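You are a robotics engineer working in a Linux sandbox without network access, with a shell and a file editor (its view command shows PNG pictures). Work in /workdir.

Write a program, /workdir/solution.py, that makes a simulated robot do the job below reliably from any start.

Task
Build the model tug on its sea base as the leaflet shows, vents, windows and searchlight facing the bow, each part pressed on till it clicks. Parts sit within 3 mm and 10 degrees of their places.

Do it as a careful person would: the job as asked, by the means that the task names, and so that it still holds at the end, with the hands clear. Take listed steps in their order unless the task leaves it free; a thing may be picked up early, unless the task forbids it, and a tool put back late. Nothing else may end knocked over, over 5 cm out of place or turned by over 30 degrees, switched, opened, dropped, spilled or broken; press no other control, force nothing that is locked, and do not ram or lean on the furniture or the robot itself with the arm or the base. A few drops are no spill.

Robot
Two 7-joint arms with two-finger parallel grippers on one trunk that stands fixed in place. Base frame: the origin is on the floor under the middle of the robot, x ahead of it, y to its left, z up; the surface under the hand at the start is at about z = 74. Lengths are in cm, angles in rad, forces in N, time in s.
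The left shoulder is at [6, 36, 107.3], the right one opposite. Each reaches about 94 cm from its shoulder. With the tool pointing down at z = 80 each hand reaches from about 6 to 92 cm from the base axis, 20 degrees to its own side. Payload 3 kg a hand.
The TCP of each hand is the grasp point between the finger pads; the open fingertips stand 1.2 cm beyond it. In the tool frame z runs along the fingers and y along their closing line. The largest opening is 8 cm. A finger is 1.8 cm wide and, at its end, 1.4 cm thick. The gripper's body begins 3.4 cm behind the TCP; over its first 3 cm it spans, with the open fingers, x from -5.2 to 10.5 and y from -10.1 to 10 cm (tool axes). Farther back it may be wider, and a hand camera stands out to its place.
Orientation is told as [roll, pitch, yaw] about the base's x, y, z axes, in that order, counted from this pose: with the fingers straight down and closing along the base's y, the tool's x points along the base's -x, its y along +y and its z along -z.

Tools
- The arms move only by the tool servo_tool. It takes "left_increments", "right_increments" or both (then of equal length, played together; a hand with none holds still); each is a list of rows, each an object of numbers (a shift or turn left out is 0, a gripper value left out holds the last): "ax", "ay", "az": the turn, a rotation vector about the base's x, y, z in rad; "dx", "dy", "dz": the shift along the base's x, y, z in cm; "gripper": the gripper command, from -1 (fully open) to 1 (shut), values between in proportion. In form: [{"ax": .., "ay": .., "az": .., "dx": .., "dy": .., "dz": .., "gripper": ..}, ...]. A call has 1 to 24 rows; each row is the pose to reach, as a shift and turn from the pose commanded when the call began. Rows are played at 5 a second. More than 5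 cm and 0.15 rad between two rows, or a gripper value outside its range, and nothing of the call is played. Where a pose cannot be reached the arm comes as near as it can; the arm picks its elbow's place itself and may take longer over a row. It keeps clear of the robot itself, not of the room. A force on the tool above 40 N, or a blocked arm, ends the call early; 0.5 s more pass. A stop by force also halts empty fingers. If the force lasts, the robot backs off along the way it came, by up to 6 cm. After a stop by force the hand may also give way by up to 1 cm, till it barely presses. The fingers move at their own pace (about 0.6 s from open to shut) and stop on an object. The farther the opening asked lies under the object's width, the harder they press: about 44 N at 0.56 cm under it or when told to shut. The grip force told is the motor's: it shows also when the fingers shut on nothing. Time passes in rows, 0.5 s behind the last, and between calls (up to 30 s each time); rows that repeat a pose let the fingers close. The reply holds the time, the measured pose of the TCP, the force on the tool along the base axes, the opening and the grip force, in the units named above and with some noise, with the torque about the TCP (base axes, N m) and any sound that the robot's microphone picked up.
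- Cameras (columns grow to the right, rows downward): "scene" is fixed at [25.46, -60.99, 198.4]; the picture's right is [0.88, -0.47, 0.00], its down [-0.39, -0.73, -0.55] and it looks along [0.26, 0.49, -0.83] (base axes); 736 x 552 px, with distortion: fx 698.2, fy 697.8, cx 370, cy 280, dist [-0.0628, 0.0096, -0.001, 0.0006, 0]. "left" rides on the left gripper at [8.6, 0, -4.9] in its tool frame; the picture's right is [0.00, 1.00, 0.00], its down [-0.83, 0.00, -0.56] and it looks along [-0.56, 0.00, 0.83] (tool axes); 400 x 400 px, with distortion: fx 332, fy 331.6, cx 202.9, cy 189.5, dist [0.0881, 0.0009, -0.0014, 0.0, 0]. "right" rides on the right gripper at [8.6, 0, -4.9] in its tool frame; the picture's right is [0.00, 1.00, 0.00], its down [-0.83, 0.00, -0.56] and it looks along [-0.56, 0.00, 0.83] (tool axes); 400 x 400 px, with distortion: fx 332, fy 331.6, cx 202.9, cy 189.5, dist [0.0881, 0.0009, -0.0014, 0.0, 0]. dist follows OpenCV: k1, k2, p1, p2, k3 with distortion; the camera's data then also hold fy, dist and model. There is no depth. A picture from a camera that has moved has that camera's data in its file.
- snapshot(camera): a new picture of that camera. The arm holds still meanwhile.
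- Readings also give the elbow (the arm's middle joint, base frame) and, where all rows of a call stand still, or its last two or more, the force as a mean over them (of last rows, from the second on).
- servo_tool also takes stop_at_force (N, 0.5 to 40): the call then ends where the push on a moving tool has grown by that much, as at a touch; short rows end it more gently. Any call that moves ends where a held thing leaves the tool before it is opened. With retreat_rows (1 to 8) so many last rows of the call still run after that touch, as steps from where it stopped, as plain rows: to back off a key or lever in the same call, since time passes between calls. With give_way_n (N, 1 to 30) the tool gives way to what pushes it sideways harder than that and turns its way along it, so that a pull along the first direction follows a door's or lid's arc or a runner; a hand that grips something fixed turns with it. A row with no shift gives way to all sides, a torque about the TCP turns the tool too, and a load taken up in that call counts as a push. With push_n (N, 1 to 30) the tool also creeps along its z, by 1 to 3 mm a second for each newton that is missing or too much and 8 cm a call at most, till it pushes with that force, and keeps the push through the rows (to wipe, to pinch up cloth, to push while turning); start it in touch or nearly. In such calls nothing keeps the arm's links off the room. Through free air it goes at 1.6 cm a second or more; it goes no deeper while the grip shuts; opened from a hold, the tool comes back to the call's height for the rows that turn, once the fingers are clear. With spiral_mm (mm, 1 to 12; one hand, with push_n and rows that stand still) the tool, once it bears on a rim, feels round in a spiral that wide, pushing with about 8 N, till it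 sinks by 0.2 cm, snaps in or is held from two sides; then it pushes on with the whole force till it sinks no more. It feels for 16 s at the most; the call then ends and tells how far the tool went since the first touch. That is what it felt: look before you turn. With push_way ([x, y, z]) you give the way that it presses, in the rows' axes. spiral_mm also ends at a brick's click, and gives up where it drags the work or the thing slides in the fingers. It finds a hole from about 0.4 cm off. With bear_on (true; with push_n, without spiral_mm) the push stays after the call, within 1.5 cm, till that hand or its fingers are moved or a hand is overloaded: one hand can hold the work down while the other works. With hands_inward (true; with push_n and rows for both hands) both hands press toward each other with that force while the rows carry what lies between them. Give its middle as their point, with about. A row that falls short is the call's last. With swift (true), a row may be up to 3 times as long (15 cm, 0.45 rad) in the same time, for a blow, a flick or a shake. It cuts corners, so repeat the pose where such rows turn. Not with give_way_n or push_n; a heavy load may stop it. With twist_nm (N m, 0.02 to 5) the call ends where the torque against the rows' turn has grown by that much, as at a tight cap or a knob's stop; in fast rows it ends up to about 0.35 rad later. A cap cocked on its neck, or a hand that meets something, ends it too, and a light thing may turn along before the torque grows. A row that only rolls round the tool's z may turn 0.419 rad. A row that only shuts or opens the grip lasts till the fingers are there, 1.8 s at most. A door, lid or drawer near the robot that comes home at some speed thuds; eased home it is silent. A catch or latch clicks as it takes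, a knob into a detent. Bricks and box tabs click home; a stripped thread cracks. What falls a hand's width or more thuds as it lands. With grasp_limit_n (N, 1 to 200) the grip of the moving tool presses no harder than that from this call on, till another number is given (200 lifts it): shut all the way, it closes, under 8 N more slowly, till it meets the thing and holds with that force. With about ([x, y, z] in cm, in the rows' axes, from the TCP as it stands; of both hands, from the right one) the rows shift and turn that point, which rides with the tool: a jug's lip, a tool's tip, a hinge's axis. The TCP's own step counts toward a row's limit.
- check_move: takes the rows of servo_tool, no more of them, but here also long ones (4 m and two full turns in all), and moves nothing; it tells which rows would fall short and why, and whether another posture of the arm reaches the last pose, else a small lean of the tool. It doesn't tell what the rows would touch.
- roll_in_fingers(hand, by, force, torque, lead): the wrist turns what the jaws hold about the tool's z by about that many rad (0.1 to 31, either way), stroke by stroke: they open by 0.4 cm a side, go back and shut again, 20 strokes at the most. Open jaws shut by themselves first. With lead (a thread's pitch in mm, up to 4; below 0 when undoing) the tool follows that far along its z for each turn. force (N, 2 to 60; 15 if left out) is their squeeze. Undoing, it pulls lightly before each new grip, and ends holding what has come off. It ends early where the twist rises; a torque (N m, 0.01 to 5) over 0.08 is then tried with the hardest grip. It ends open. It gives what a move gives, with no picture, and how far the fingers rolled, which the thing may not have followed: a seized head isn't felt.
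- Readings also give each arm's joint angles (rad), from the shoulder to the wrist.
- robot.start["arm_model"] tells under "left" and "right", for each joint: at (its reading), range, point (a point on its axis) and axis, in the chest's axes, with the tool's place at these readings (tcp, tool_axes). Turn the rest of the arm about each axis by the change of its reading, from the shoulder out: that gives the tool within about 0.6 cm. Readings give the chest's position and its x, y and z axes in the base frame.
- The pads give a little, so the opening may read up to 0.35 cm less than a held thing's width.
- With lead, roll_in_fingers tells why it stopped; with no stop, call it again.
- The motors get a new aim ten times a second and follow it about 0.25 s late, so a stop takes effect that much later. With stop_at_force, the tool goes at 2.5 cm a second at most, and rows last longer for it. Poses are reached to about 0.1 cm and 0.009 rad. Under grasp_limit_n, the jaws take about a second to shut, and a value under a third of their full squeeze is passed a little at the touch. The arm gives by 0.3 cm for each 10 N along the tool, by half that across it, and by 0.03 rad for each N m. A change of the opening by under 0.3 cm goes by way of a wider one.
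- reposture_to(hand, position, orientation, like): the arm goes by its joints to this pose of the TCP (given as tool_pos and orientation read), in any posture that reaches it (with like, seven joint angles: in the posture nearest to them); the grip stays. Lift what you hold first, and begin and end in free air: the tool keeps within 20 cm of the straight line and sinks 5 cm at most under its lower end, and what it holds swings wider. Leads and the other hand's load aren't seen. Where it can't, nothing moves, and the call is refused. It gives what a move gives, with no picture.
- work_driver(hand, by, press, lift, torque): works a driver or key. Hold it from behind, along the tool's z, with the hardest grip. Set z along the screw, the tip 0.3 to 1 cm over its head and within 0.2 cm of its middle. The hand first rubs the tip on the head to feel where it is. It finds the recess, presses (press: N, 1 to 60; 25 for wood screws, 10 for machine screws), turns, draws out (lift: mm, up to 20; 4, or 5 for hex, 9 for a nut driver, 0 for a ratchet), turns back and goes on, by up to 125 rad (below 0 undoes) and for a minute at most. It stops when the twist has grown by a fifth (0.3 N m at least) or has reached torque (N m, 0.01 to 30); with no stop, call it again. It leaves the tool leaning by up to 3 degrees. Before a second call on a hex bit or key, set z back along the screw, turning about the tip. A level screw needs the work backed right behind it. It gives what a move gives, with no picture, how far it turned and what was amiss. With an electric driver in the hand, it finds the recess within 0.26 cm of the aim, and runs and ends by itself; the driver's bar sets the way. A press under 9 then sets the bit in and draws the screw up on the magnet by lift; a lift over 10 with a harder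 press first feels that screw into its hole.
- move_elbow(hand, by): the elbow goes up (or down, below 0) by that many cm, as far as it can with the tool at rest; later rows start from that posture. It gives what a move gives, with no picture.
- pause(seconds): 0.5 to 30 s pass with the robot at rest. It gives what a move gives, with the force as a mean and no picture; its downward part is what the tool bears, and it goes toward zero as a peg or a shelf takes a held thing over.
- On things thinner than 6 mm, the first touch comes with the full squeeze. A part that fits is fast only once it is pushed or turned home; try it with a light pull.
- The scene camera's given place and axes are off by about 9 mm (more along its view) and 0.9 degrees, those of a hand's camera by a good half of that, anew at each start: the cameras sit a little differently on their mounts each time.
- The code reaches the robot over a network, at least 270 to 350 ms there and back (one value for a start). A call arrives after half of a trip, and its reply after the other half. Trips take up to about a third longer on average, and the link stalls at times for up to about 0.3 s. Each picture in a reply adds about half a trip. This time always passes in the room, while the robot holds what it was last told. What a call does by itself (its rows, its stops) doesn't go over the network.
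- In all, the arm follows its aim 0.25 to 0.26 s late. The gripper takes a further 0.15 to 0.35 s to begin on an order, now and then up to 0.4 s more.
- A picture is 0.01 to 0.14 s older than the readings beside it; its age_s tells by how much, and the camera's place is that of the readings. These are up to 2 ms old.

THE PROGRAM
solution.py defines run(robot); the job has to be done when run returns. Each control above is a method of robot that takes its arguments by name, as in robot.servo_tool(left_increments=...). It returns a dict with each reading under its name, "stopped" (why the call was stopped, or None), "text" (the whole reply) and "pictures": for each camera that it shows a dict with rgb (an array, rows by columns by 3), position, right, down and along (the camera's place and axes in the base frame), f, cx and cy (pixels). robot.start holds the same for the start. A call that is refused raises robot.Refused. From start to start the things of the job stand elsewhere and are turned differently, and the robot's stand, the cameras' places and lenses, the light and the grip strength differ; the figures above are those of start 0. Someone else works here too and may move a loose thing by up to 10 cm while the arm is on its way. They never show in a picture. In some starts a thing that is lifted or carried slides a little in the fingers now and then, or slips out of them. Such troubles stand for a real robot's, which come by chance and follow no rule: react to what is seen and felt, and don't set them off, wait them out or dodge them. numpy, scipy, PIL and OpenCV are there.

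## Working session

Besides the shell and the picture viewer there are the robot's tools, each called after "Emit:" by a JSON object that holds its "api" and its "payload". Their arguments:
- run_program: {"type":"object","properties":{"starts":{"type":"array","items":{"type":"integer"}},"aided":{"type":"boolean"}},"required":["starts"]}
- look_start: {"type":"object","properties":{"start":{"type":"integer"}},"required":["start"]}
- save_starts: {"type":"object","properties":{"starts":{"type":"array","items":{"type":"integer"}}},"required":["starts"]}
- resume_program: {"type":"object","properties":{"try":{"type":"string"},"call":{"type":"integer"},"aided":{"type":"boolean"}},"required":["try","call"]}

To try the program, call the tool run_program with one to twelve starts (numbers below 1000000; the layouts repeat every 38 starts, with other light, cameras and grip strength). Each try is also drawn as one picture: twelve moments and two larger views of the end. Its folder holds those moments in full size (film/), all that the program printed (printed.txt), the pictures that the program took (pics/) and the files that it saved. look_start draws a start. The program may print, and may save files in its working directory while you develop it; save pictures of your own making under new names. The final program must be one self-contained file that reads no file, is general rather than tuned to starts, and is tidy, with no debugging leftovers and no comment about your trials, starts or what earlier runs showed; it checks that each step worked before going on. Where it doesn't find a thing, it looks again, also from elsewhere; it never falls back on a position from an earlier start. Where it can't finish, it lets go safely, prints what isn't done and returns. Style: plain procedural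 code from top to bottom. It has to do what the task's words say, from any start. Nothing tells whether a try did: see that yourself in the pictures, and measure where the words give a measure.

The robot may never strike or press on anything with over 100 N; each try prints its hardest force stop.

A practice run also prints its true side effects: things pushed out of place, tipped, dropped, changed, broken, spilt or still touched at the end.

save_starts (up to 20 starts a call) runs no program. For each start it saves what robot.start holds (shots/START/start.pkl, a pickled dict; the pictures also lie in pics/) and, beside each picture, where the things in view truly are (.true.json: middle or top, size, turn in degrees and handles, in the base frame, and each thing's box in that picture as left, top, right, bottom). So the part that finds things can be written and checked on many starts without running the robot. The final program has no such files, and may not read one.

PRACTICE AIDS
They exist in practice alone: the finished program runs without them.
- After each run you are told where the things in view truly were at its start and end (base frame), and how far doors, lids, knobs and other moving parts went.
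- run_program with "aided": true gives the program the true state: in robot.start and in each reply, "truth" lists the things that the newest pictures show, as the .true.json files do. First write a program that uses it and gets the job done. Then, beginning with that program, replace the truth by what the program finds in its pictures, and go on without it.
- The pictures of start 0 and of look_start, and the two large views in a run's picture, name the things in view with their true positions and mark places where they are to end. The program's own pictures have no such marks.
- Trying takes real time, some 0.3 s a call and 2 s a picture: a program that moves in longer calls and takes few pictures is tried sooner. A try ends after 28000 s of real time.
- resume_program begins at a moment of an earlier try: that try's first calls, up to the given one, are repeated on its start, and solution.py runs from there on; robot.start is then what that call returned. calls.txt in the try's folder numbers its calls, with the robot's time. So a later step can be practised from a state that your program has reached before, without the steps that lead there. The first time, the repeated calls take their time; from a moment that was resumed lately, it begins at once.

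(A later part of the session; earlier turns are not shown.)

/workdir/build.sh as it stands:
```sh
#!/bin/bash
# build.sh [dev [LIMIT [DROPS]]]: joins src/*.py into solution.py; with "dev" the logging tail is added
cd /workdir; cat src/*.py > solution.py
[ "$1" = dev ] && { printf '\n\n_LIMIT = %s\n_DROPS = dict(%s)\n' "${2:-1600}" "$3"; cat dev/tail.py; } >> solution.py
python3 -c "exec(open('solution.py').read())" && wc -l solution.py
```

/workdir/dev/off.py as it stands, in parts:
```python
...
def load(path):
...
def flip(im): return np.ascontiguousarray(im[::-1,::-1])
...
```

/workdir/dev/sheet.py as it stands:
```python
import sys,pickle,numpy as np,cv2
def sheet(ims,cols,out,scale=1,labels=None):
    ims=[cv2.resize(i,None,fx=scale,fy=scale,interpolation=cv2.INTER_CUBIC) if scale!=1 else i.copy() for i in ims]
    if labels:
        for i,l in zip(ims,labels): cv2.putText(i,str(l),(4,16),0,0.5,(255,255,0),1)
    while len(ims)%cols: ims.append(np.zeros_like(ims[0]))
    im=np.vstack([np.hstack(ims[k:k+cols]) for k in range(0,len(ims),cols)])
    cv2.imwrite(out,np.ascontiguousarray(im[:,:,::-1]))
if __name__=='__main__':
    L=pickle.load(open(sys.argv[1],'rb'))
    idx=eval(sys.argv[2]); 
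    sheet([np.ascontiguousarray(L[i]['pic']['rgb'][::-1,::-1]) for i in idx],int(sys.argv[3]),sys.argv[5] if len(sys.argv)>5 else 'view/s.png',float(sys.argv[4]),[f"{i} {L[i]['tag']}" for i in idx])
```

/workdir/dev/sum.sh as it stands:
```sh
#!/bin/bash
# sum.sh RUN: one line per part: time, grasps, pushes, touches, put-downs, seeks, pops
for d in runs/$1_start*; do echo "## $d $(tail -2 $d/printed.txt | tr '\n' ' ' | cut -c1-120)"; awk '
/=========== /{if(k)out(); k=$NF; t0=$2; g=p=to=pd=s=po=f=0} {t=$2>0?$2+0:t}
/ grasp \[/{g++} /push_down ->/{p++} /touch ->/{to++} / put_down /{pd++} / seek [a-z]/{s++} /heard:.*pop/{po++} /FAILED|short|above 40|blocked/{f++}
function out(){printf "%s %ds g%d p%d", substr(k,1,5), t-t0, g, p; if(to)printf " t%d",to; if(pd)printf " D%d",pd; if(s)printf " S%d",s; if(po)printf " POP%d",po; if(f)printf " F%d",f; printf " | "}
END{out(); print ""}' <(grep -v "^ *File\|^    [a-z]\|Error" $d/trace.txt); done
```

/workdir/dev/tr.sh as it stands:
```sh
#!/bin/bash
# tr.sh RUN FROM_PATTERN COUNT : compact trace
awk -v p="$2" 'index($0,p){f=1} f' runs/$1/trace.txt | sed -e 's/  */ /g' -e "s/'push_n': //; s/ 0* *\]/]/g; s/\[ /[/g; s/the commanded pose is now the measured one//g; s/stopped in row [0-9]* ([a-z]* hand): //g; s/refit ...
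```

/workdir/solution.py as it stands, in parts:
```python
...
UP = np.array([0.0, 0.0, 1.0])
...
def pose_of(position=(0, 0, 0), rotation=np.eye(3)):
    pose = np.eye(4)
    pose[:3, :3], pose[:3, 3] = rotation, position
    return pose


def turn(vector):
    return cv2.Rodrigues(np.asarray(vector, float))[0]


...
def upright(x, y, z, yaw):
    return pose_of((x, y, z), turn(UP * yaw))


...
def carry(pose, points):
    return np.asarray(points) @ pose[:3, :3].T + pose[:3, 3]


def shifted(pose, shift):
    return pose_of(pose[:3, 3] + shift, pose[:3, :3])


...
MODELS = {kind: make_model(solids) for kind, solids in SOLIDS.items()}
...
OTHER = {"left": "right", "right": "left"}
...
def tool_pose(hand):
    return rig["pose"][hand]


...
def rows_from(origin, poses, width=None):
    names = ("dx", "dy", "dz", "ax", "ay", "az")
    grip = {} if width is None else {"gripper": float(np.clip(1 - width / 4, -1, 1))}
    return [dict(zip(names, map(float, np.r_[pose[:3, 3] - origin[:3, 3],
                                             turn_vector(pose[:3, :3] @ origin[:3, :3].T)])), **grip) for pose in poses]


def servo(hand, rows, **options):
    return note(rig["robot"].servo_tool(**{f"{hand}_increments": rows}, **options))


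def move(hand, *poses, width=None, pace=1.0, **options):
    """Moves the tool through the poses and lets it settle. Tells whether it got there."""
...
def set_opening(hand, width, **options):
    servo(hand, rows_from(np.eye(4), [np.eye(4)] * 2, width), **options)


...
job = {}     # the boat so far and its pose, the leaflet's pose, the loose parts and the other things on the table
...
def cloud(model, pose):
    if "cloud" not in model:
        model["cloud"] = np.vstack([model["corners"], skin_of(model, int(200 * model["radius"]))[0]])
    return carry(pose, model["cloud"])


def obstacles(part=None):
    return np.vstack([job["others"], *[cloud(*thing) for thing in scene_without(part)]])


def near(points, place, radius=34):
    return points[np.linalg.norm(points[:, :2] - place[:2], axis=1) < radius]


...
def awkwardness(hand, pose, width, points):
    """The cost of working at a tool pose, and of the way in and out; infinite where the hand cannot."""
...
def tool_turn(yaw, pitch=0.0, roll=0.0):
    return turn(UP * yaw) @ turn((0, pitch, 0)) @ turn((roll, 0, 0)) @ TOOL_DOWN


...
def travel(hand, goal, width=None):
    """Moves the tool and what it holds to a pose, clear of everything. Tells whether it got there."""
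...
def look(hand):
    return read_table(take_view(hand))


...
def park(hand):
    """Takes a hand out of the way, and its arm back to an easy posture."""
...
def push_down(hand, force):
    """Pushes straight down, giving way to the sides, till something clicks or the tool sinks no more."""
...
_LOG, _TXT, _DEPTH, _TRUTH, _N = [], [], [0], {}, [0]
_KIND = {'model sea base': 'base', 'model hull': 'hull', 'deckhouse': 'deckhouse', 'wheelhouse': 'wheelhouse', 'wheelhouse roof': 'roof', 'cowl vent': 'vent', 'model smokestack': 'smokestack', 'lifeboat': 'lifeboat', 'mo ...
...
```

```bash
cd /workdir; dev/sum.sh 035 | cut -c1-260; dev/tr.sh 035_start8 "== deckhouse" 24 170; dev/tr.sh 035_start3 "== buoy" 22 170
```

```text
## runs/035_start0 heard 11 snap 0 pop 
hull 59s g1 p1 | deckh 62s g1 p1 | vent 84s g1 p4 | vent 87s g1 p5 | lifeb 48s g1 p1 | smoke 72s g1 p1 | wheel 53s g1 p1 | roof 65s g1 p1 t1 | mast 51s g1 p1 | winch 121s g3 p1 S1 | buoy 123s g2 p2 D1 | 
## runs/035_start10 heard 13 snap 2 pop 
hull 58s g1 p1 | deckh 42s g1 p1 | vent 70s g1 p3 | vent 46s g1 p1 | lifeb 42s g1 p1 | smoke 138s g1 p5 t2 POP1 | wheel 40s g1 p1 | roof 96s g2 p2 t1 D1 | mast 52s g1 p1 | winch 64s g1 p3 | buoy 69s g1 p1 | 
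## runs/035_start12 heard 11 snap 0 pop 
hull 61s g1 p1 | deckh 55s g1 p1 | vent 51s g1 p1 | vent 40s g1 p1 | lifeb 46s g1 p2 | smoke 90s g1 p1 | wheel 69s g1 p3 t1 | roof 129s g2 p1 t1 S1 | mast 47s g1 p1 | winch 44s g1 p1 | buoy 148s g2 p3 D1 | 
## runs/035_start13 heard 14 snap 3 pop 
hull 64s g1 p1 | deckh 44s g1 p1 | vent 52s g1 p1 | vent 41s g1 p1 | lifeb 35s g1 p1 | smoke 115s g1 p3 t2 POP1 | wheel 53s g1 p1 | roof 55s g1 p1 t1 POP1 | mast 47s g1 p1 | winch 78s g1 p5 | buoy 71s g1 p1 | 
## runs/035_start14 heard 11 snap 0 pop 
hull 57s g1 p1 | deckh 174s g2 p2 t1 S1 F1 | vent 52s g1 p1 | vent 52s g1 p1 | lifeb 50s g1 p1 | smoke 81s g1 p1 | wheel 138s g2 p1 S1 | roof 63s g1 p1 t1 | mast 52s g1 p1 | winch 39s g1 p1 | buoy 151s g2 p2 D1 | 
## runs/035_start3 Not done: buoy heard 12 snap 2 pop 
hull 43s g1 p1 | deckh 57s g1 p1 | vent 65s g1 p3 | vent 47s g1 p1 | lifeb 46s g1 p1 | smoke 82s g1 p1 | wheel 69s g1 p3 t1 | roof 116s g1 p4 t4 POP2 | mast 67s g1 p3 | winch 41s g1 p1 | buoy 242s g1 p0 S1 F1 | 
## runs/035_start4 heard 11 snap 0 pop 
hull 50s g1 p1 | deckh 59s g1 p1 | vent 68s g1 p3 | vent 40s g1 p1 | lifeb 47s g1 p2 | smoke 84s g1 p1 | wheel 44s g1 p1 | roof 61s g1 p1 t1 | mast 47s g1 p1 | winch 92s g1 p5 t1 F1 | winch 181s g1 p4 S1 | buoy 67s g1 p1 | 
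## runs/035_start6 heard 13 snap 2 pop 
hull 67s g1 p1 | deckh 47s g1 p1 | vent 51s g1 p1 | vent 102s g2 p2 D1 | lifeb 44s g1 p1 | smoke 117s g1 p3 t2 POP1 | wheel 50s g1 p1 | roof 83s g1 p2 t2 POP1 | mast 47s g1 p1 | winch 43s g1 p1 | buoy 77s g1 p1 | 
## runs/035_start8 Not done: deckhouse, port vent, starboard vent, lifeboat, smokestack, wheelhouse, roof, mast, winch, buoy heard 1 snap 0
hull 55s g1 p1 | deckh 159s g1 p0 S3 | 
## runs/035_start9 heard 11 snap 0 pop 
hull 56s g1 p1 | deckh 41s g1 p1 | vent 44s g1 p1 | vent 50s g1 p1 | lifeb 44s g1 p1 | smoke 98s g1 p1 | wheel 107s g2 p2 D1 | roof 57s g1 p1 t1 | mast 66s g1 p3 | winch 85s g1 p5 t1 | buoy 68s g1 p1 | 
 90 238 fit_part =========== deckhouse
 93 242 boat True #[33] share 0.71 [67.68 5.83 74.] y-90.3 t0.0 | err [0.04 -0.06 0.05] y-0.3 tilt 0
 93 242 grasp [89.16 31.44 74.] y-142.9 t0.0 left cost 8.1 w3.55 [85.97 29.03 76.16] y-145 l[12. -30.]
 96 250 recheck False #34 share 0.1 cert 0.51 None 
 98 258 grasp False w7.98
 98 258 seek deckhouse
105 272 search deckhouse 0.76[98. 34. 74.]t0 0.76[98. 34. 74.]t0 0.32[98. 34. 77.]t157
114 305 search deckhouse 0.74[98. 34. 74.]t0 0.74[98. 34. 74.]t0 0.37[99. 35. 74.]t0
114 305 seek [97.54 33.73 74.] y-141.6 t0.0 | err [0.04 0.03 0.04] y0.4 tilt 0
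114 305 seek deckhouse
121 335 search deckhouse 0.76[98. 34. 74.]t0 0.76[98. 34. 74.]t0 0.28[93. 30. 74.]t0
130 357 search deckhouse 0.74[98. 34. 74.]t0 0.73[98. 34. 74.]t0 0.26[93. 30. 74.]t0
130 357 seek [97.54 33.74 74.] y-141.6 t0.0 | err [0.04 0.04 0.04] y0.4 tilt 0
130 357 seek deckhouse
137 375 search deckhouse 0.76[98. 34. 74.]t0 0.38[96. 33. 74.]t0 0.30[93. 30. 74.]t0
146 397 search deckhouse 0.73[98. 34. 74.]t0 0.73[98. 34. 74.]t0 0.35[99. 35. 74.]t0
146 397 seek [97.52 33.75 74.] y-141.6 t0.0 | err [0.02 0.05 0.04] y0.4 tilt 0
146 397 fit_part False
314 820 fit_part =========== buoy
314 820 grasp [77.92 7.11 74.] y-119.6 t0.0 left cost 6.4 w2.30 [77.92 7.11 75.65] y-15 l[-6. -21.]
319 840 recheck True #63 share 0.99 cert 0.42 [77.92 7.15 74.] y-119.6 t0.0 | err [0.02 0.05 -0.01] y-26.6 tilt 0
323 849 held #64 share 0.93 w2.15 [0.6 0.1 1.62] | err [0.02 0.09 0.03] y-26.3 tilt 0
329 866 socket_yaw #65 28.5
331 874 > servo l {} [49.93, 13.88, 104.01] F [-0.6, -0.5, 0.0] w 0.0 the held thing left the tool;  ['heard: thud, thud, thud', 'the held thing left the tool; ']
331 874 move short left [50. 14. 104.] y0 l[0. 0.] at [49.93 13.88 104.01] y0 l[-3. -0.] q [-0.34 -0.2 0.77 2.32 0.23 0.96 0.3]
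333 878 seek buoy
340 892 search buoy 0.07[52. 35. 74.]t0 0.00[54. 34. 74.]t0
369 951 search buoy 0.05[52. 35. 74.]t0
387 995 search buoy 
418 1062 search buoy 0.05[52. 35. 74.]t0 0.05[55. 35. 74.]t0 0.05[53. 33. 74.]t0
418 1062 seek None 
418 1062 fit_part False
```

```bash
cd /workdir; grep -H "left the tool\|thud" runs/0[123]*/trace.txt | sed -e 's/  */ /g; s/runs\///; s/\/trace.txt//' | cut -c1-130; for a in "12 roof 7" "14 wheelhouse 7" "14 deckhouse 13" "0 winch 10" "4 winch 28"; do set -- $a; echo "## $a"; dev/tr.sh 035_start$1 "== $2" $3 135 | tail -n +2 | grep -v "boat True"; done
```

```text
010_start16: 48 138 > servo l {} [78.49, 11.14, 81.36] F [-0.2, 1.0, -0.2] w 0.02 stopped in row 6 (left hand): the held thing lef
010_start16: 70 193 > servo l {} [63.71, 10.98, 84.61] F [-0.4, 0.2, 0.3] w 0.0 stopped in row 7 (left hand): the held thing left 
010_start5: 96 252 > servo r {} [55.72, 1.36, 88.72] F [-1.3, 1.2, 0.8] w 0.01 stopped in row 10 (right hand): the held thing left
019_start2: 71 205 > servo l {} [76.27, 4.21, 84.97] F [-0.4, 0.1, -0.5] w 0.01 stopped in row 6 (left hand): the held thing left 
019_start2: 88 248 > servo l {} [77.0, 7.14, 79.6] F [0.0, -0.2, -0.4] w 0.0 stopped in row 6 (left hand): the held thing left the
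019_start2:336 811 > servo r {} [56.04, 8.05, 92.6] F [-0.2, -0.9, -0.6] w 0.03 stopped in row 10 (right hand): the held thing lef
019_start2:1049 2411 > servo l {} [52.36, 7.42, 94.03] F [0.7, -1.1, 0.0] w 0.02 stopped in row 11 (left hand): the held thing lef
019_start5:170 426 > servo l {} [66.51, 17.61, 89.16] F [-0.5, -0.2, -0.1] w 0.0 stopped in row 7 (left hand): the held thing left
035_start14:102 267 > servo l {} [88.89, 43.77, 79.01] F [0.8, 0.6, -0.3] w 0.0 stopped in row 6 (left hand): the held thing left 
035_start3:331 874 > servo l {} [49.93, 13.88, 104.01] F [-0.6, -0.5, 0.0] w 0.0 stopped in row 14 (left hand): the held thing lef
## 12 roof 7
224 594 grasp [60.07 32.08 74.] y-1.8 t0.0 left cost 0.4 w3.92 [60.07 32.08 75.55] y-2 l[0. 11.]
228 604 recheck False #54 share 0.03 cert 0.66 None 
230 611 grasp False w7.95
230 611 seek roof
237 623 search roof 0.82[62. 23. 74.]t0 0.41[62. 23. 76.]t179 0.39[62. 23. 76.]t178
244 652 search roof 0.79[62. 23. 74.]t0 0.65[62. 23. 74.]t1 0.33[62. 24. 76.]t149
## 14 wheelhouse 7
231 649 grasp [65.28 33.46 74.] y120.0 t0.0 left cost 0.5 w3.35 [65.28 33.46 76.] y-60 l[0. 0.]
236 663 recheck False #60 share 0.01 cert 0.49 None 
238 670 grasp False w7.98
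238 670 seek wheelhouse
245 682 search wheelhouse 0.63[72. 30. 74.]t0 0.31[72. 30. 77.]t180 0.31[72. 30. 77.]t180
252 720 search wheelhouse 0.73[72. 30. 74.]t0 0.36[72. 30. 77.]t180 0.36[72. 30. 77.]t180
## 14 deckhouse 13
 93 245 grasp [88.86 43.73 74.] y-117.8 t0.0 left cost 4.1 w3.55 [88.86 43.73 76.09] y-119 l[6. -12.]
 97 255 recheck True #34 share 0.59 cert 0.71 [88.9 43.75 74.] y-118.0 t0.0 | err [-0. 0.05 0.04] y0.0 tilt 0
101 264 held #35 share 0.81 w3.69 [-0.37 -0.21 2.04] | err [-0.03 -0.04 -0.06] y0.1 tilt 1
102 267 > servo l {} [88.89, 43.77, 79.01] F [0.8, 0.6, -0.3] w 0.0 the held thing left the tool;  ['the held thing left the tool; ']
102 267 move short left [88.92 43.73 79.1] y-119 l[6. -12.] at [88.89 43.77 79.01] y-119 l[6. -12.] q [-0.33 1.36 0.58 0.76 -0.78 0.95 
104 271 seek deckhouse
111 285 search deckhouse 0.87[89. 44. 74.]t0 0.40[88. 42. 74.]t0 0.34[91. 46. 74.]t0
120 321 search deckhouse 0.89[89. 44. 74.]t0 0.40[89. 43. 77.]t173 0.38[89. 43. 77.]t172
120 321 seek [89.01 43.53 74.] y-124.8 t0.0 | err [0.01 -0.07 0.03] y0.2 tilt 0
123 343 grasp [89.01 43.53 74.] y-124.8 t0.0 left cost 5.8 w3.55 [90.15 45.17 76.16] y-126 l[13. -19.]
## 0 winch 10
286 766 grasp [66.29 -15.77 74.] y-148.2 t0.0 right cost 0.3 w2.57 [66.29 -15.77 75.6] y32 l[0. -0.]
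290 775 recheck True #60 share 0.34 cert 0.45 [66.34 -15.8 74.] y-147.9 t0.0 | err [0.04 -0. 0.03] y0.1 tilt 0
297 793 grasp False w8.03
297 793 grasp [66.34 -15.8 74.] y-147.9 t0.0 left cost 1.9 w2.57 [66.34 -15.8 75.6] y32 l[6. -9.]
300 802 recheck False #61 share 0.0 cert 0.45 None 
302 810 grasp False w8.02
302 810 seek winch
309 824 search winch 0.46[73. -16. 74.]t0 0.32[61. -41. 74.]t0 0.31[61. -41. 74.]t0
316 845 search winch 0.51[73. -16. 74.]t0 0.28[73. -17. 75.]t99 0.27[73. -17. 75.]t99
## 4 winch 28
262 686 grasp [76.68 -28.09 74.] y-34.5 t0.0 right cost 3.0 w2.57 [76.68 -28.09 76.1] y144 l[-19. -13.]
267 700 recheck True #60 share 0.41 cert 0.54 [76.61 -28.05 74.] y-34.8 t0.0 | err [-0.09 0.05 0.03] y-0.8 tilt 0
271 708 held #61 share 0.72 w2.63 [-0.72 -0.1 1.98] | err [-0.17 0.06 -0.05] y-0.1 tilt 2
272 711 press_on to [50.6 7.96 81.5] y119 l[-23. -4.]
276 720 held #62 share [0.67, 0.66, 0.38] w2.65 [-0.75 -0.11 2.01] | err [-0.12 0.15 -0.12] y-0.2 tilt 3
276 720 boat False #[62] share 0.28 [54.19 -1.34 74.] y-60.9 t0.0 | err [0.25 0.15 0.05] y-0.9 tilt 0
280 730 push_down 3 z81.81 [50.58 8.01] F[0.9, 0.4, 2.0] open 0
285 743 push_down 3 z81.80 [50.64 7.94] F[-0.3, 1.4, 2.5] open 0
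289 752 push_down 3 z81.78 [50.56 8.16] F[0.6, 0.6, 3.1] open 0
290 755 push_down 4.5 z81.78 [50.57 8.16] F[1.9, -0.5, 2.4] open 0
290 755 press_on True
292 759 fit_part True
297 773 > servo r {'stop_at_force': 2} [50.49, 7.77, 83.34] F [0.7, 0.2, -0.3] w 0.0 the force on the tool changed by as much as was as
297 773 move short right [50.48 7.81 83.1] y-31 l[0. 0.] at [50.49 7.77 83.34] y-31 l[0. 0.] q [1.66 0.91 -0.99 1.86 0.96 0.94 0.75]
298 776 push_down 3 z83.27 [50.48 7.79] F[0.8, -0.8, 4.6] open 1
299 778 touch winch 0.62 open 1
299 778 fit_part =========== winch
299 778 seek winch
309 804 search winch 0.41[55. -48. 75.]t99 0.34[56. -40. 74.]t0 0.33[56. -40. 74.]t0
320 837 search winch 0.11[56. -47. 74.]t8 0.10[56. -47. 74.]t13 0.10[56. -47. 74.]t9
330 863 search winch 0.21[87. -30. 76.]t180 0.14[87. -29. 76.]t180 0.12[90. -29. 74.]t0
339 885 search winch 0.49[51. 8. 80.]t14 0.41[56. -39. 75.]t90 0.41[56. -39. 75.]t90
339 885 seek [50.5 7.91 79.8] y116.7 t14.5 | err [0.03 0.02 -0.01] y-0.3 tilt 15
339 885 grasp [50.5 7.91 79.8] y116.7 t14.5 left cost 0.7 w2.57 [50.86 8.09 81.34] y-63 l[-7. 13.]
342 899 recheck True #76 share 0.41 cert 0.54 [50.5 7.9 79.8] y116.9 t14.5 | err [0.02 0.02 -0.01] y-0.1 tilt 15
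346 909 held #77 share 0.65 w2.58 [-0. -0.04 1.64] | err [-0. -0.06 -0.04] y0.1 tilt 15
347 911 press_on to [50.51 7.83 81.04] y-61 l[0. 0.]
```

```bash
cd /workdir; for s in 0 3 4 6 9 10 12 13 14; do echo -n "$s: "; grep "refit_held" runs/035_start$s/trace.txt | sed -e 's/  */ /g; s/\[ /[/g; s/ \]/]/g' | awk '{for(i=1;i<=NF;i++) if($i ~ /^w[0-9]/){z=$(i+3); gsub(/\]/,"",z)} if($0 ~ /share \[/) printf "%.1f ", z-p; p=z} END{print ""}'; done; python3 - <<'EOF'
exec(open('/workdir/dev/off.py').read())
log,T=load('runs/035_start3/log.pkl')
ims=[cv2.resize(flip(log[64]['rgb'])[40:240,100:300],(400,400)),cv2.resize(log[65]['rgb'][100:300,100:300],(400,400))]
log,T=load('runs/035_start9/log.pkl'); i=[i for i,v in enumerate(log) if v['tag']=='read_socket'][-1]
ims+=[cv2.resize(log[i]['rgb'][100:300,100:300],(400,400))]
cv2.imwrite('view/a.png',np.hstack(ims)[...,::-1])
EOF
sed -n '322,332p' runs/035_start3/calls.txt | cut -c1-140
```

```text
0: -0.1 0.0 0.2 0.0 0.0 0.0 0.0 -0.0 0.0 0.0 0.0 0.0 
3: -0.0 0.1 -0.1 0.1 0.0 0.0 0.1 -0.0 0.0 0.0 
4: -0.0 -0.0 0.0 0.1 0.0 0.0 -0.0 0.0 -0.0 0.0 0.0 0.0 
6: 0.0 -0.0 0.2 -0.0 0.2 0.0 0.0 -0.0 0.0 -0.0 0.0 0.0 
9: 0.0 0.1 -0.1 0.1 0.0 0.0 -0.0 0.0 -0.0 0.1 -0.0 -0.0 
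10: 0.0 0.1 -0.0 0.1 0.0 0.0 -0.0 -0.0 -0.0 0.0 0.0 -0.0 
12: -0.0 -0.2 0.2 0.0 0.0 0.0 0.1 -0.0 0.0 0.0 0.0 0.0 
13: 0.4 -0.1 0.0 0.0 0.0 0.0 0.0 -0.0 0.0 0.0 0.0 
14: -0.1 0.1 0.0 0.0 0.0 0.0 -0.0 0.3 0.0 -0.0 0.0 -0.1 
322 848.8 s servo_tool
323 849.2 s snapshot
324 851.6 s servo_tool
325 854.5 s servo_tool
326 857.5 s servo_tool
327 861.6 s servo_tool
328 865.5 s servo_tool
329 865.8 s snapshot
330 870.1 s servo_tool
331 873.8 s servo_tool
332 875.5 s servo_tool
```

View /workdir/view/a.png

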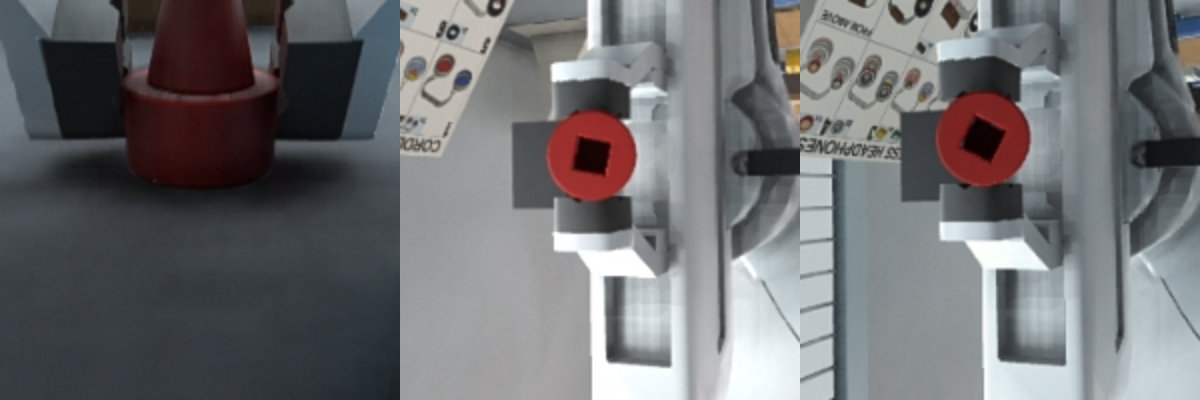

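```bash
cd /workdir; for s in 6 10 13; do echo "## $s"; dev/tr.sh 035_start$s "== smokestack" 24 120 | awk '/== wheel/{exit} {print}' | grep -v "boat True\|recheck\|grasp \[\|fit_part\|socket" | tail -n +2; done;  dev/tr.sh 035_start3 "== roof" 24 120 | awk '/== mast/{exit} {print}' | grep "servo\|touch"; dev/tr.sh 035_start6 "== roof" 24 120 | awk '/== mast/{exit} {print}' | grep "servo\|touch"; grep pop runs/035_start13/trace.txt | tail -1 | cut -c1-140
```

```text
## 6
207 563 press_on to [48.03 3.3 86.63] y6 l[-0. 0.]
210 568 held #53 share [0.9, 0.89, 0.41] w2.14 [-0.03 0.11 5.05] | err [0.14 0.14 0.02] y-0.9 tilt 0
213 578 > servo r {3} [48.09, 3.46, 86.64] F [-0.6, -0.3, 2.7] w 2.14 ['heard: snap, pop']
213 578 push_down 3 z86.64 [48.09 3.46] F[-0.6, -0.3, 2.7] open 0
213 578 press_on True
220 598 push_down 3 z88.67 [48.16 3.55] F[0.2, -0.7, 2.3] open 1
221 600 touch smokestack 0.04 open 1
225 610 > servo r {6} [53.07, 0.27, 82.89] F [0.4, -0.6, 6.2] w 2.18 ['heard: snap']
225 610 push_down 6 z82.89 [53.07 0.27] F[0.4, -0.6, 6.2] open 0
226 612 touch deckhouse 0.09 open 0
## 10
191 503 press_on to [63.37 1.93 86.82] y71 l[0. 0.]
194 510 held #50 share [0.88, 0.88, 0.43] w2.18 [-0.11 -0.03 5.27] | err [0.1 0.08 0.03] y-0.6 tilt 1
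197 519 push_down 3 z87.76 [63.4 1.81] F[0.2, -0.5, 2.8] open 0
201 528 push_down 3 z87.77 [63.33 1.8] F[0.0, 0.0, 1.7] open 0
205 538 > servo r {3} [63.41, 2.16, 86.9] F [0.0, -0.8, 2.0] w 2.18 ['heard: snap']
205 538 push_down 3 z86.90 [63.41 2.16] F[0.0, -0.8, 2.0] open -1
205 538 press_on True
206 539 > servo r {} [63.38, 2.2, 86.75] F [-0.2, 0.1, 0.1] w 3.36 ['heard: pop, pop']
211 553 > servo r {3} [63.57, 2.15, 88.68] F [-1.2, -1.1, 4.5] w 0.0 ['heard: snap']
211 553 push_down 3 z88.68 [63.57 2.15] F[-1.2, -1.1, 4.5] open 1
212 555 touch smokestack 0.05 open 1
219 576 > servo l {6} [63.23, 8.13, 82.88] F [1.8, -0.2, 5.8] w 2.19 ['heard: snap']
219 576 push_down 6 z82.88 [63.23 8.13] F[1.8, -0.2, 5.8] open 0
220 578 touch deckhouse 0.08 open 0
## 13
181 487 press_on to [54.08 3.9 86.85] y-2 l[0. 0.]
184 492 held #50 share [0.85, 0.84, 0.41] w2.15 [-0.04 0.04 5.27] | err [0.04 0.09 -0.07] y0.4 tilt 1
186 499 > servo r {3} [54.08, 3.91, 86.92] F [-0.8, -1.0, 2.3] w 2.15 ['heard: snap']
186 499 push_down 3 z86.92 [54.08 3.91] F[-0.8, -1.0, 2.3] open -1
186 499 press_on True
187 501 > servo r {} [54.04, 3.96, 86.81] F [0.0, -1.3, 0.8] w 3.38 ['heard: pop, pop']
192 513 > servo r {3} [54.03, 4.0, 88.69] F [-0.1, 0.3, 2.7] w 0.02 ['heard: snap']
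192 513 push_down 3 z88.69 [54.03 4.] F[-0.1, 0.3, 2.7] open 1
193 515 touch smokestack 0.06 open 1
198 530 > servo r {6} [60.69, 5.88, 82.86] F [0.3, -0.3, 4.6] w 2.16 ['heard: snap']
198 530 push_down 6 z82.86 [60.69 5.88] F[0.3, -0.3, 4.6] open 0
199 532 touch deckhouse 0.06 open 0
241 638 > servo r {'stop_at_force': 3} [68.31, -14.11, 85.98] F [-1.1, 0.7, 0.5] w 3.96 ['heard: pop']
247 653 > servo r {2} [68.42, -13.95, 86.48] F [0.7, 0.2, 3.1] w 1.83 ['heard: snap']
248 655 touch roof 0.16 open 1
253 667 > servo r {'grasp_limit_n': 15} [68.39, -14.02, 83.32] F [-3.2, 0.6, 0.4] w 3.41 ['heard: snap, pop']
256 674 touch wheelhouse 0 open 1
264 698 touch deckhouse 0.04 open 1
269 710 > servo l {10} [67.34, 3.18, 80.64] F [1.2, 0.7, 9.3] w 0.0 ['heard: snap']
270 712 touch hull 0.04 open 0
269 724 > servo l {2} [44.6, 5.62, 86.49] F [0.0, -0.8, 2.5] w 1.86 ['heard: snap, pop']
270 726 touch roof 0.17 open 1
275 738 > servo l {'grasp_limit_n': 15} [44.58, 5.67, 83.4] F [0.2, 1.3, 0.3] w 3.39 ['heard: snap']
278 745 touch wheelhouse 0 open 0
236   626    > servo l {} [50.15, 2.7, 85.76] F [-0.5, 0.5, 0.6] w 5.16  ['heard: pop']
```

```bash
cd /workdir
cat > dev/x_drag.py <<'EOF'
def _where(kind, at):
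    ts = [t for t in _TRUTH.get("now") or [] if _KIND.get(t["name"]) == kind]
    return min(ts, key=lambda t: np.linalg.norm(np.array(t["centre"][:2]) - at[:2])) if ts else None
def build():
    tops = {"hull": (0.8, 3), "deckhouse": (-0.7, 2.2), "roof": (-0.8, 0.92), "wheelhouse": (0, 3.12), "winch": (0, 2.0), "lifeboat": (0, 1.33), "vent": (0, 3.8), "smokestack": (0, 5.83), "buoy": (0, 3.77)}
    for n, (kind, (x, z)) in enumerate(tops.items()):
        part = [p for p in job["loose"] if p["kind"] == kind and p["pose"] is not None][0]
        for force, pitch in ((2, 0), (2, 0.5)):
            pose = part["pose"]; hand = "left" if pose[1, 3] > 0 else "right"; job["hand"] = hand
            pts = obstacles(part); tree = cKDTree(near(pts, pose[:3, 3]))
            ways = [turn(UP * k * np.pi / 6)[:, 0] for k in range(12)]
            way = max(ways, key=lambda w: min(tree.query(cloud(MODELS[kind], shifted(pose, s * w)))[0].min() for s in (1.5, 3)) - 0.3 * w[0])
            best = (np.inf, None)
            for yaw, sign in product(np.arange(12) * np.pi / 6, (1, -1)):
                R = tool_turn(yaw, sign * pitch); tip = (-0.9 * np.sign(R[2, 0]) * (pitch != 0), 0, 1.2)
                tool = pose_of(carry(pose, (x, 0, z)) - R @ tip, R)
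                best = min(best, (awkwardness(hand, tool, 0, pts) + awkwardness(hand, shifted(tool, 3 * way), 0, pts), tool), key=first)
            tool = best[1]
            if tool is None or not (park(OTHER[hand]) and travel(hand, shifted(tool, 3 * UP), 0)): print(kind, "no"); continue
            move(hand, shifted(tool, 0.3 * UP), pace=0.08, stop_at_force=2); push_down(hand, force); p0 = tool_pose(hand)
            r = servo(hand, rows_from(p0, [shifted(p0, way * 3 * min(1, (k + 1) / 12)) for k in range(13)]), push_n=force, push_way=[0, 0, -1])
            d = tool_pose(hand)[:3, 3] - p0[:3, 3]
            move(hand, shifted(tool_pose(hand), 5 * UP), pace=0.3); set_opening(hand, 8); move(hand, shifted(tool_pose(hand), 6 * UP)); look(hand)
            m = carry(pose, MODELS[kind]["middle"]); t = _where(kind, m)
            if t is None: print(kind, "unseen"); break
            print(f"{kind[:5]} p{pitch} went {(np.array(t['centre']) - m) @ way:.1f} dz {d[2]:.1f} tilt {t['tilt']} F{r[hand + '_wrist_force']}")
            if t["tilt"] > 10: break
            part["pose"] = upright(*t["centre"][:2], 74, np.radians(t["yaw"]))
EOF
./build.sh dev 900 ''; cat dev/x_drag.py >> solution.py
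```

```text
1798 solution.py
```

Emit:
{"api": "run_program", "payload": {"starts": [13], "aided": true}}

```text
start 13: the program ran to its end; ended at 618 s after 232 calls; force stops 0; side effects: none; picture: runs/036_start13/film.png
truly, at the start (base frame, cm): model sea base middle [54.7, 5.3, 75.6], turned -164.0 degrees; model hull middle [77.5, 3.0, 76.0], turned -88.0 degrees; deckhouse middle [57.6, 34.8, 75.5], turned -28.0 degrees; wheelhouse middle [75.9, 23.5, 75.5], turned -23.0 degrees; wheelhouse roof middle [51.2, 22.4, 75.1], turned 30.0 degrees; cowl vent middle [58.3, -25.5, 75.9], turned -170.0 degrees; cowl vent middle [69.0, -19.1, 75.9], turned 14.0 degrees; model smokestack middle [54.0, -14.6, 76.9], turned -29.0 degrees; lifeboat middle [69.8, -9.7, 74.6], turned 84.0 degrees; model winch middle [56.7, -21.2, 75.0], turned 60.0 degrees; model mast middle [80.1, -25.3, 78.8], turned 85.0 degrees; model buoy middle [86.5, 32.4, 75.9], turned 111.0 degrees; black-based power valve middle [70.1, -39.1, 79.6], turned -125.0 degrees; small green-based valve middle [64.1, -39.1, 77.5], turned -110.0 degrees; black-based power valve middle [76.5, -39.1, 79.6], turned -65.0 degrees; model leaflet middle [94.0, 2.4, 91.3], turned -90.0 degrees
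truly, at the end (base frame, cm): model sea base middle [54.7, 5.3, 75.6], turned -164.0 degrees; model hull middle [77.7, 1.6, 76.0], turned -89.0 degrees; deckhouse middle [58.1, 34.9, 75.5], turned -29.0 degrees; wheelhouse middle [72.8, 25.5, 75.5], turned -23.0 degrees; wheelhouse roof middle [47.0, 23.6, 75.1], turned 29.0 degrees; cowl vent middle [58.3, -25.5, 75.9], turned -170.0 degrees; cowl vent middle [68.1, -20.5, 74.7], turned -97.0 degrees; model smokestack middle [53.8, -12.7, 76.9], turned -28.0 degrees; lifeboat middle [64.0, -9.7, 74.6], turned 84.0 degrees; model winch middle [53.9, -21.4, 75.0], turned 59.0 degrees; model mast middle [80.1, -25.3, 78.8], turned 85.0 degrees; model buoy middle [86.5, 35.1, 75.9], turned 111.0 degrees; red speaker capsule middle [48.8, 50.0, 74.8], turned -90.0 degrees; pointer knob middle [56.2, -46.6, 75.0], turned -115.0 degrees; pointer knob middle [56.2, -40.0, 75.0], turned -55.0 degrees; radio module middle [48.5, 58.5, 74.6], turned -110.0 degrees
hull no
hull p0.5 went 1.5 dz -0.0 tilt 0 F[0.4, 1.2, 3.2]
deckh p0 went 3.0 dz 0.0 tilt 0 F[0.5, 0.5, 3.1]
deckh p0.5 went 2.6 dz 0.1 tilt 0 F[0.1, -1.9, 3.7]
roof p0 went 2.3 dz -0.0 tilt 0 F[-1.2, 0.8, 2.0]
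roof p0.5 went 2.2 dz 0.0 tilt 0 F[-0.2, 0.6, 0.1]
wheel p0 went 3.0 dz 0.0 tilt 0 F[0.5, 0.2, 1.4]
wheel p0.5 went 2.0 dz -0.0 tilt 0 F[-0.4, 0.4, -0.6]
winch p0 went 1.8 dz -0.0 tilt 0 F[0.7, 1.2, 1.9]
winch p0.5 went 1.0 dz 0.0 tilt 0 F[0.6, -0.1, 0.3]
lifeb p0 went 2.8 dz 0.0 tilt 0 F[-0.2, -0.4, 1.2]
lifeb p0.5 went 3.0 dz 0.0 tilt 0 F[0.0, 0.7, 1.0]
vent p0 went 1.5 dz -0.3 tilt 91 F[0.6, -0.4, 0.4]
smoke p0 went 1.1 dz 0.2 tilt 0 F[-0.4, 0.4, 3.3]
smoke p0.5 went 0.8 dz 0.3 tilt 0 F[-0.5, -0.2, 1.6]
buoy no
buoy p0.5 went 2.6 dz 0.0 tilt 0 F[-0.4, -0.3, 0.3]
Not done: hull, deckhouse, port vent, starboard vent, lifeboat, smokestack, wheelhouse, roof, mast, winch, buoy
heard 0 snap 0 pop
```

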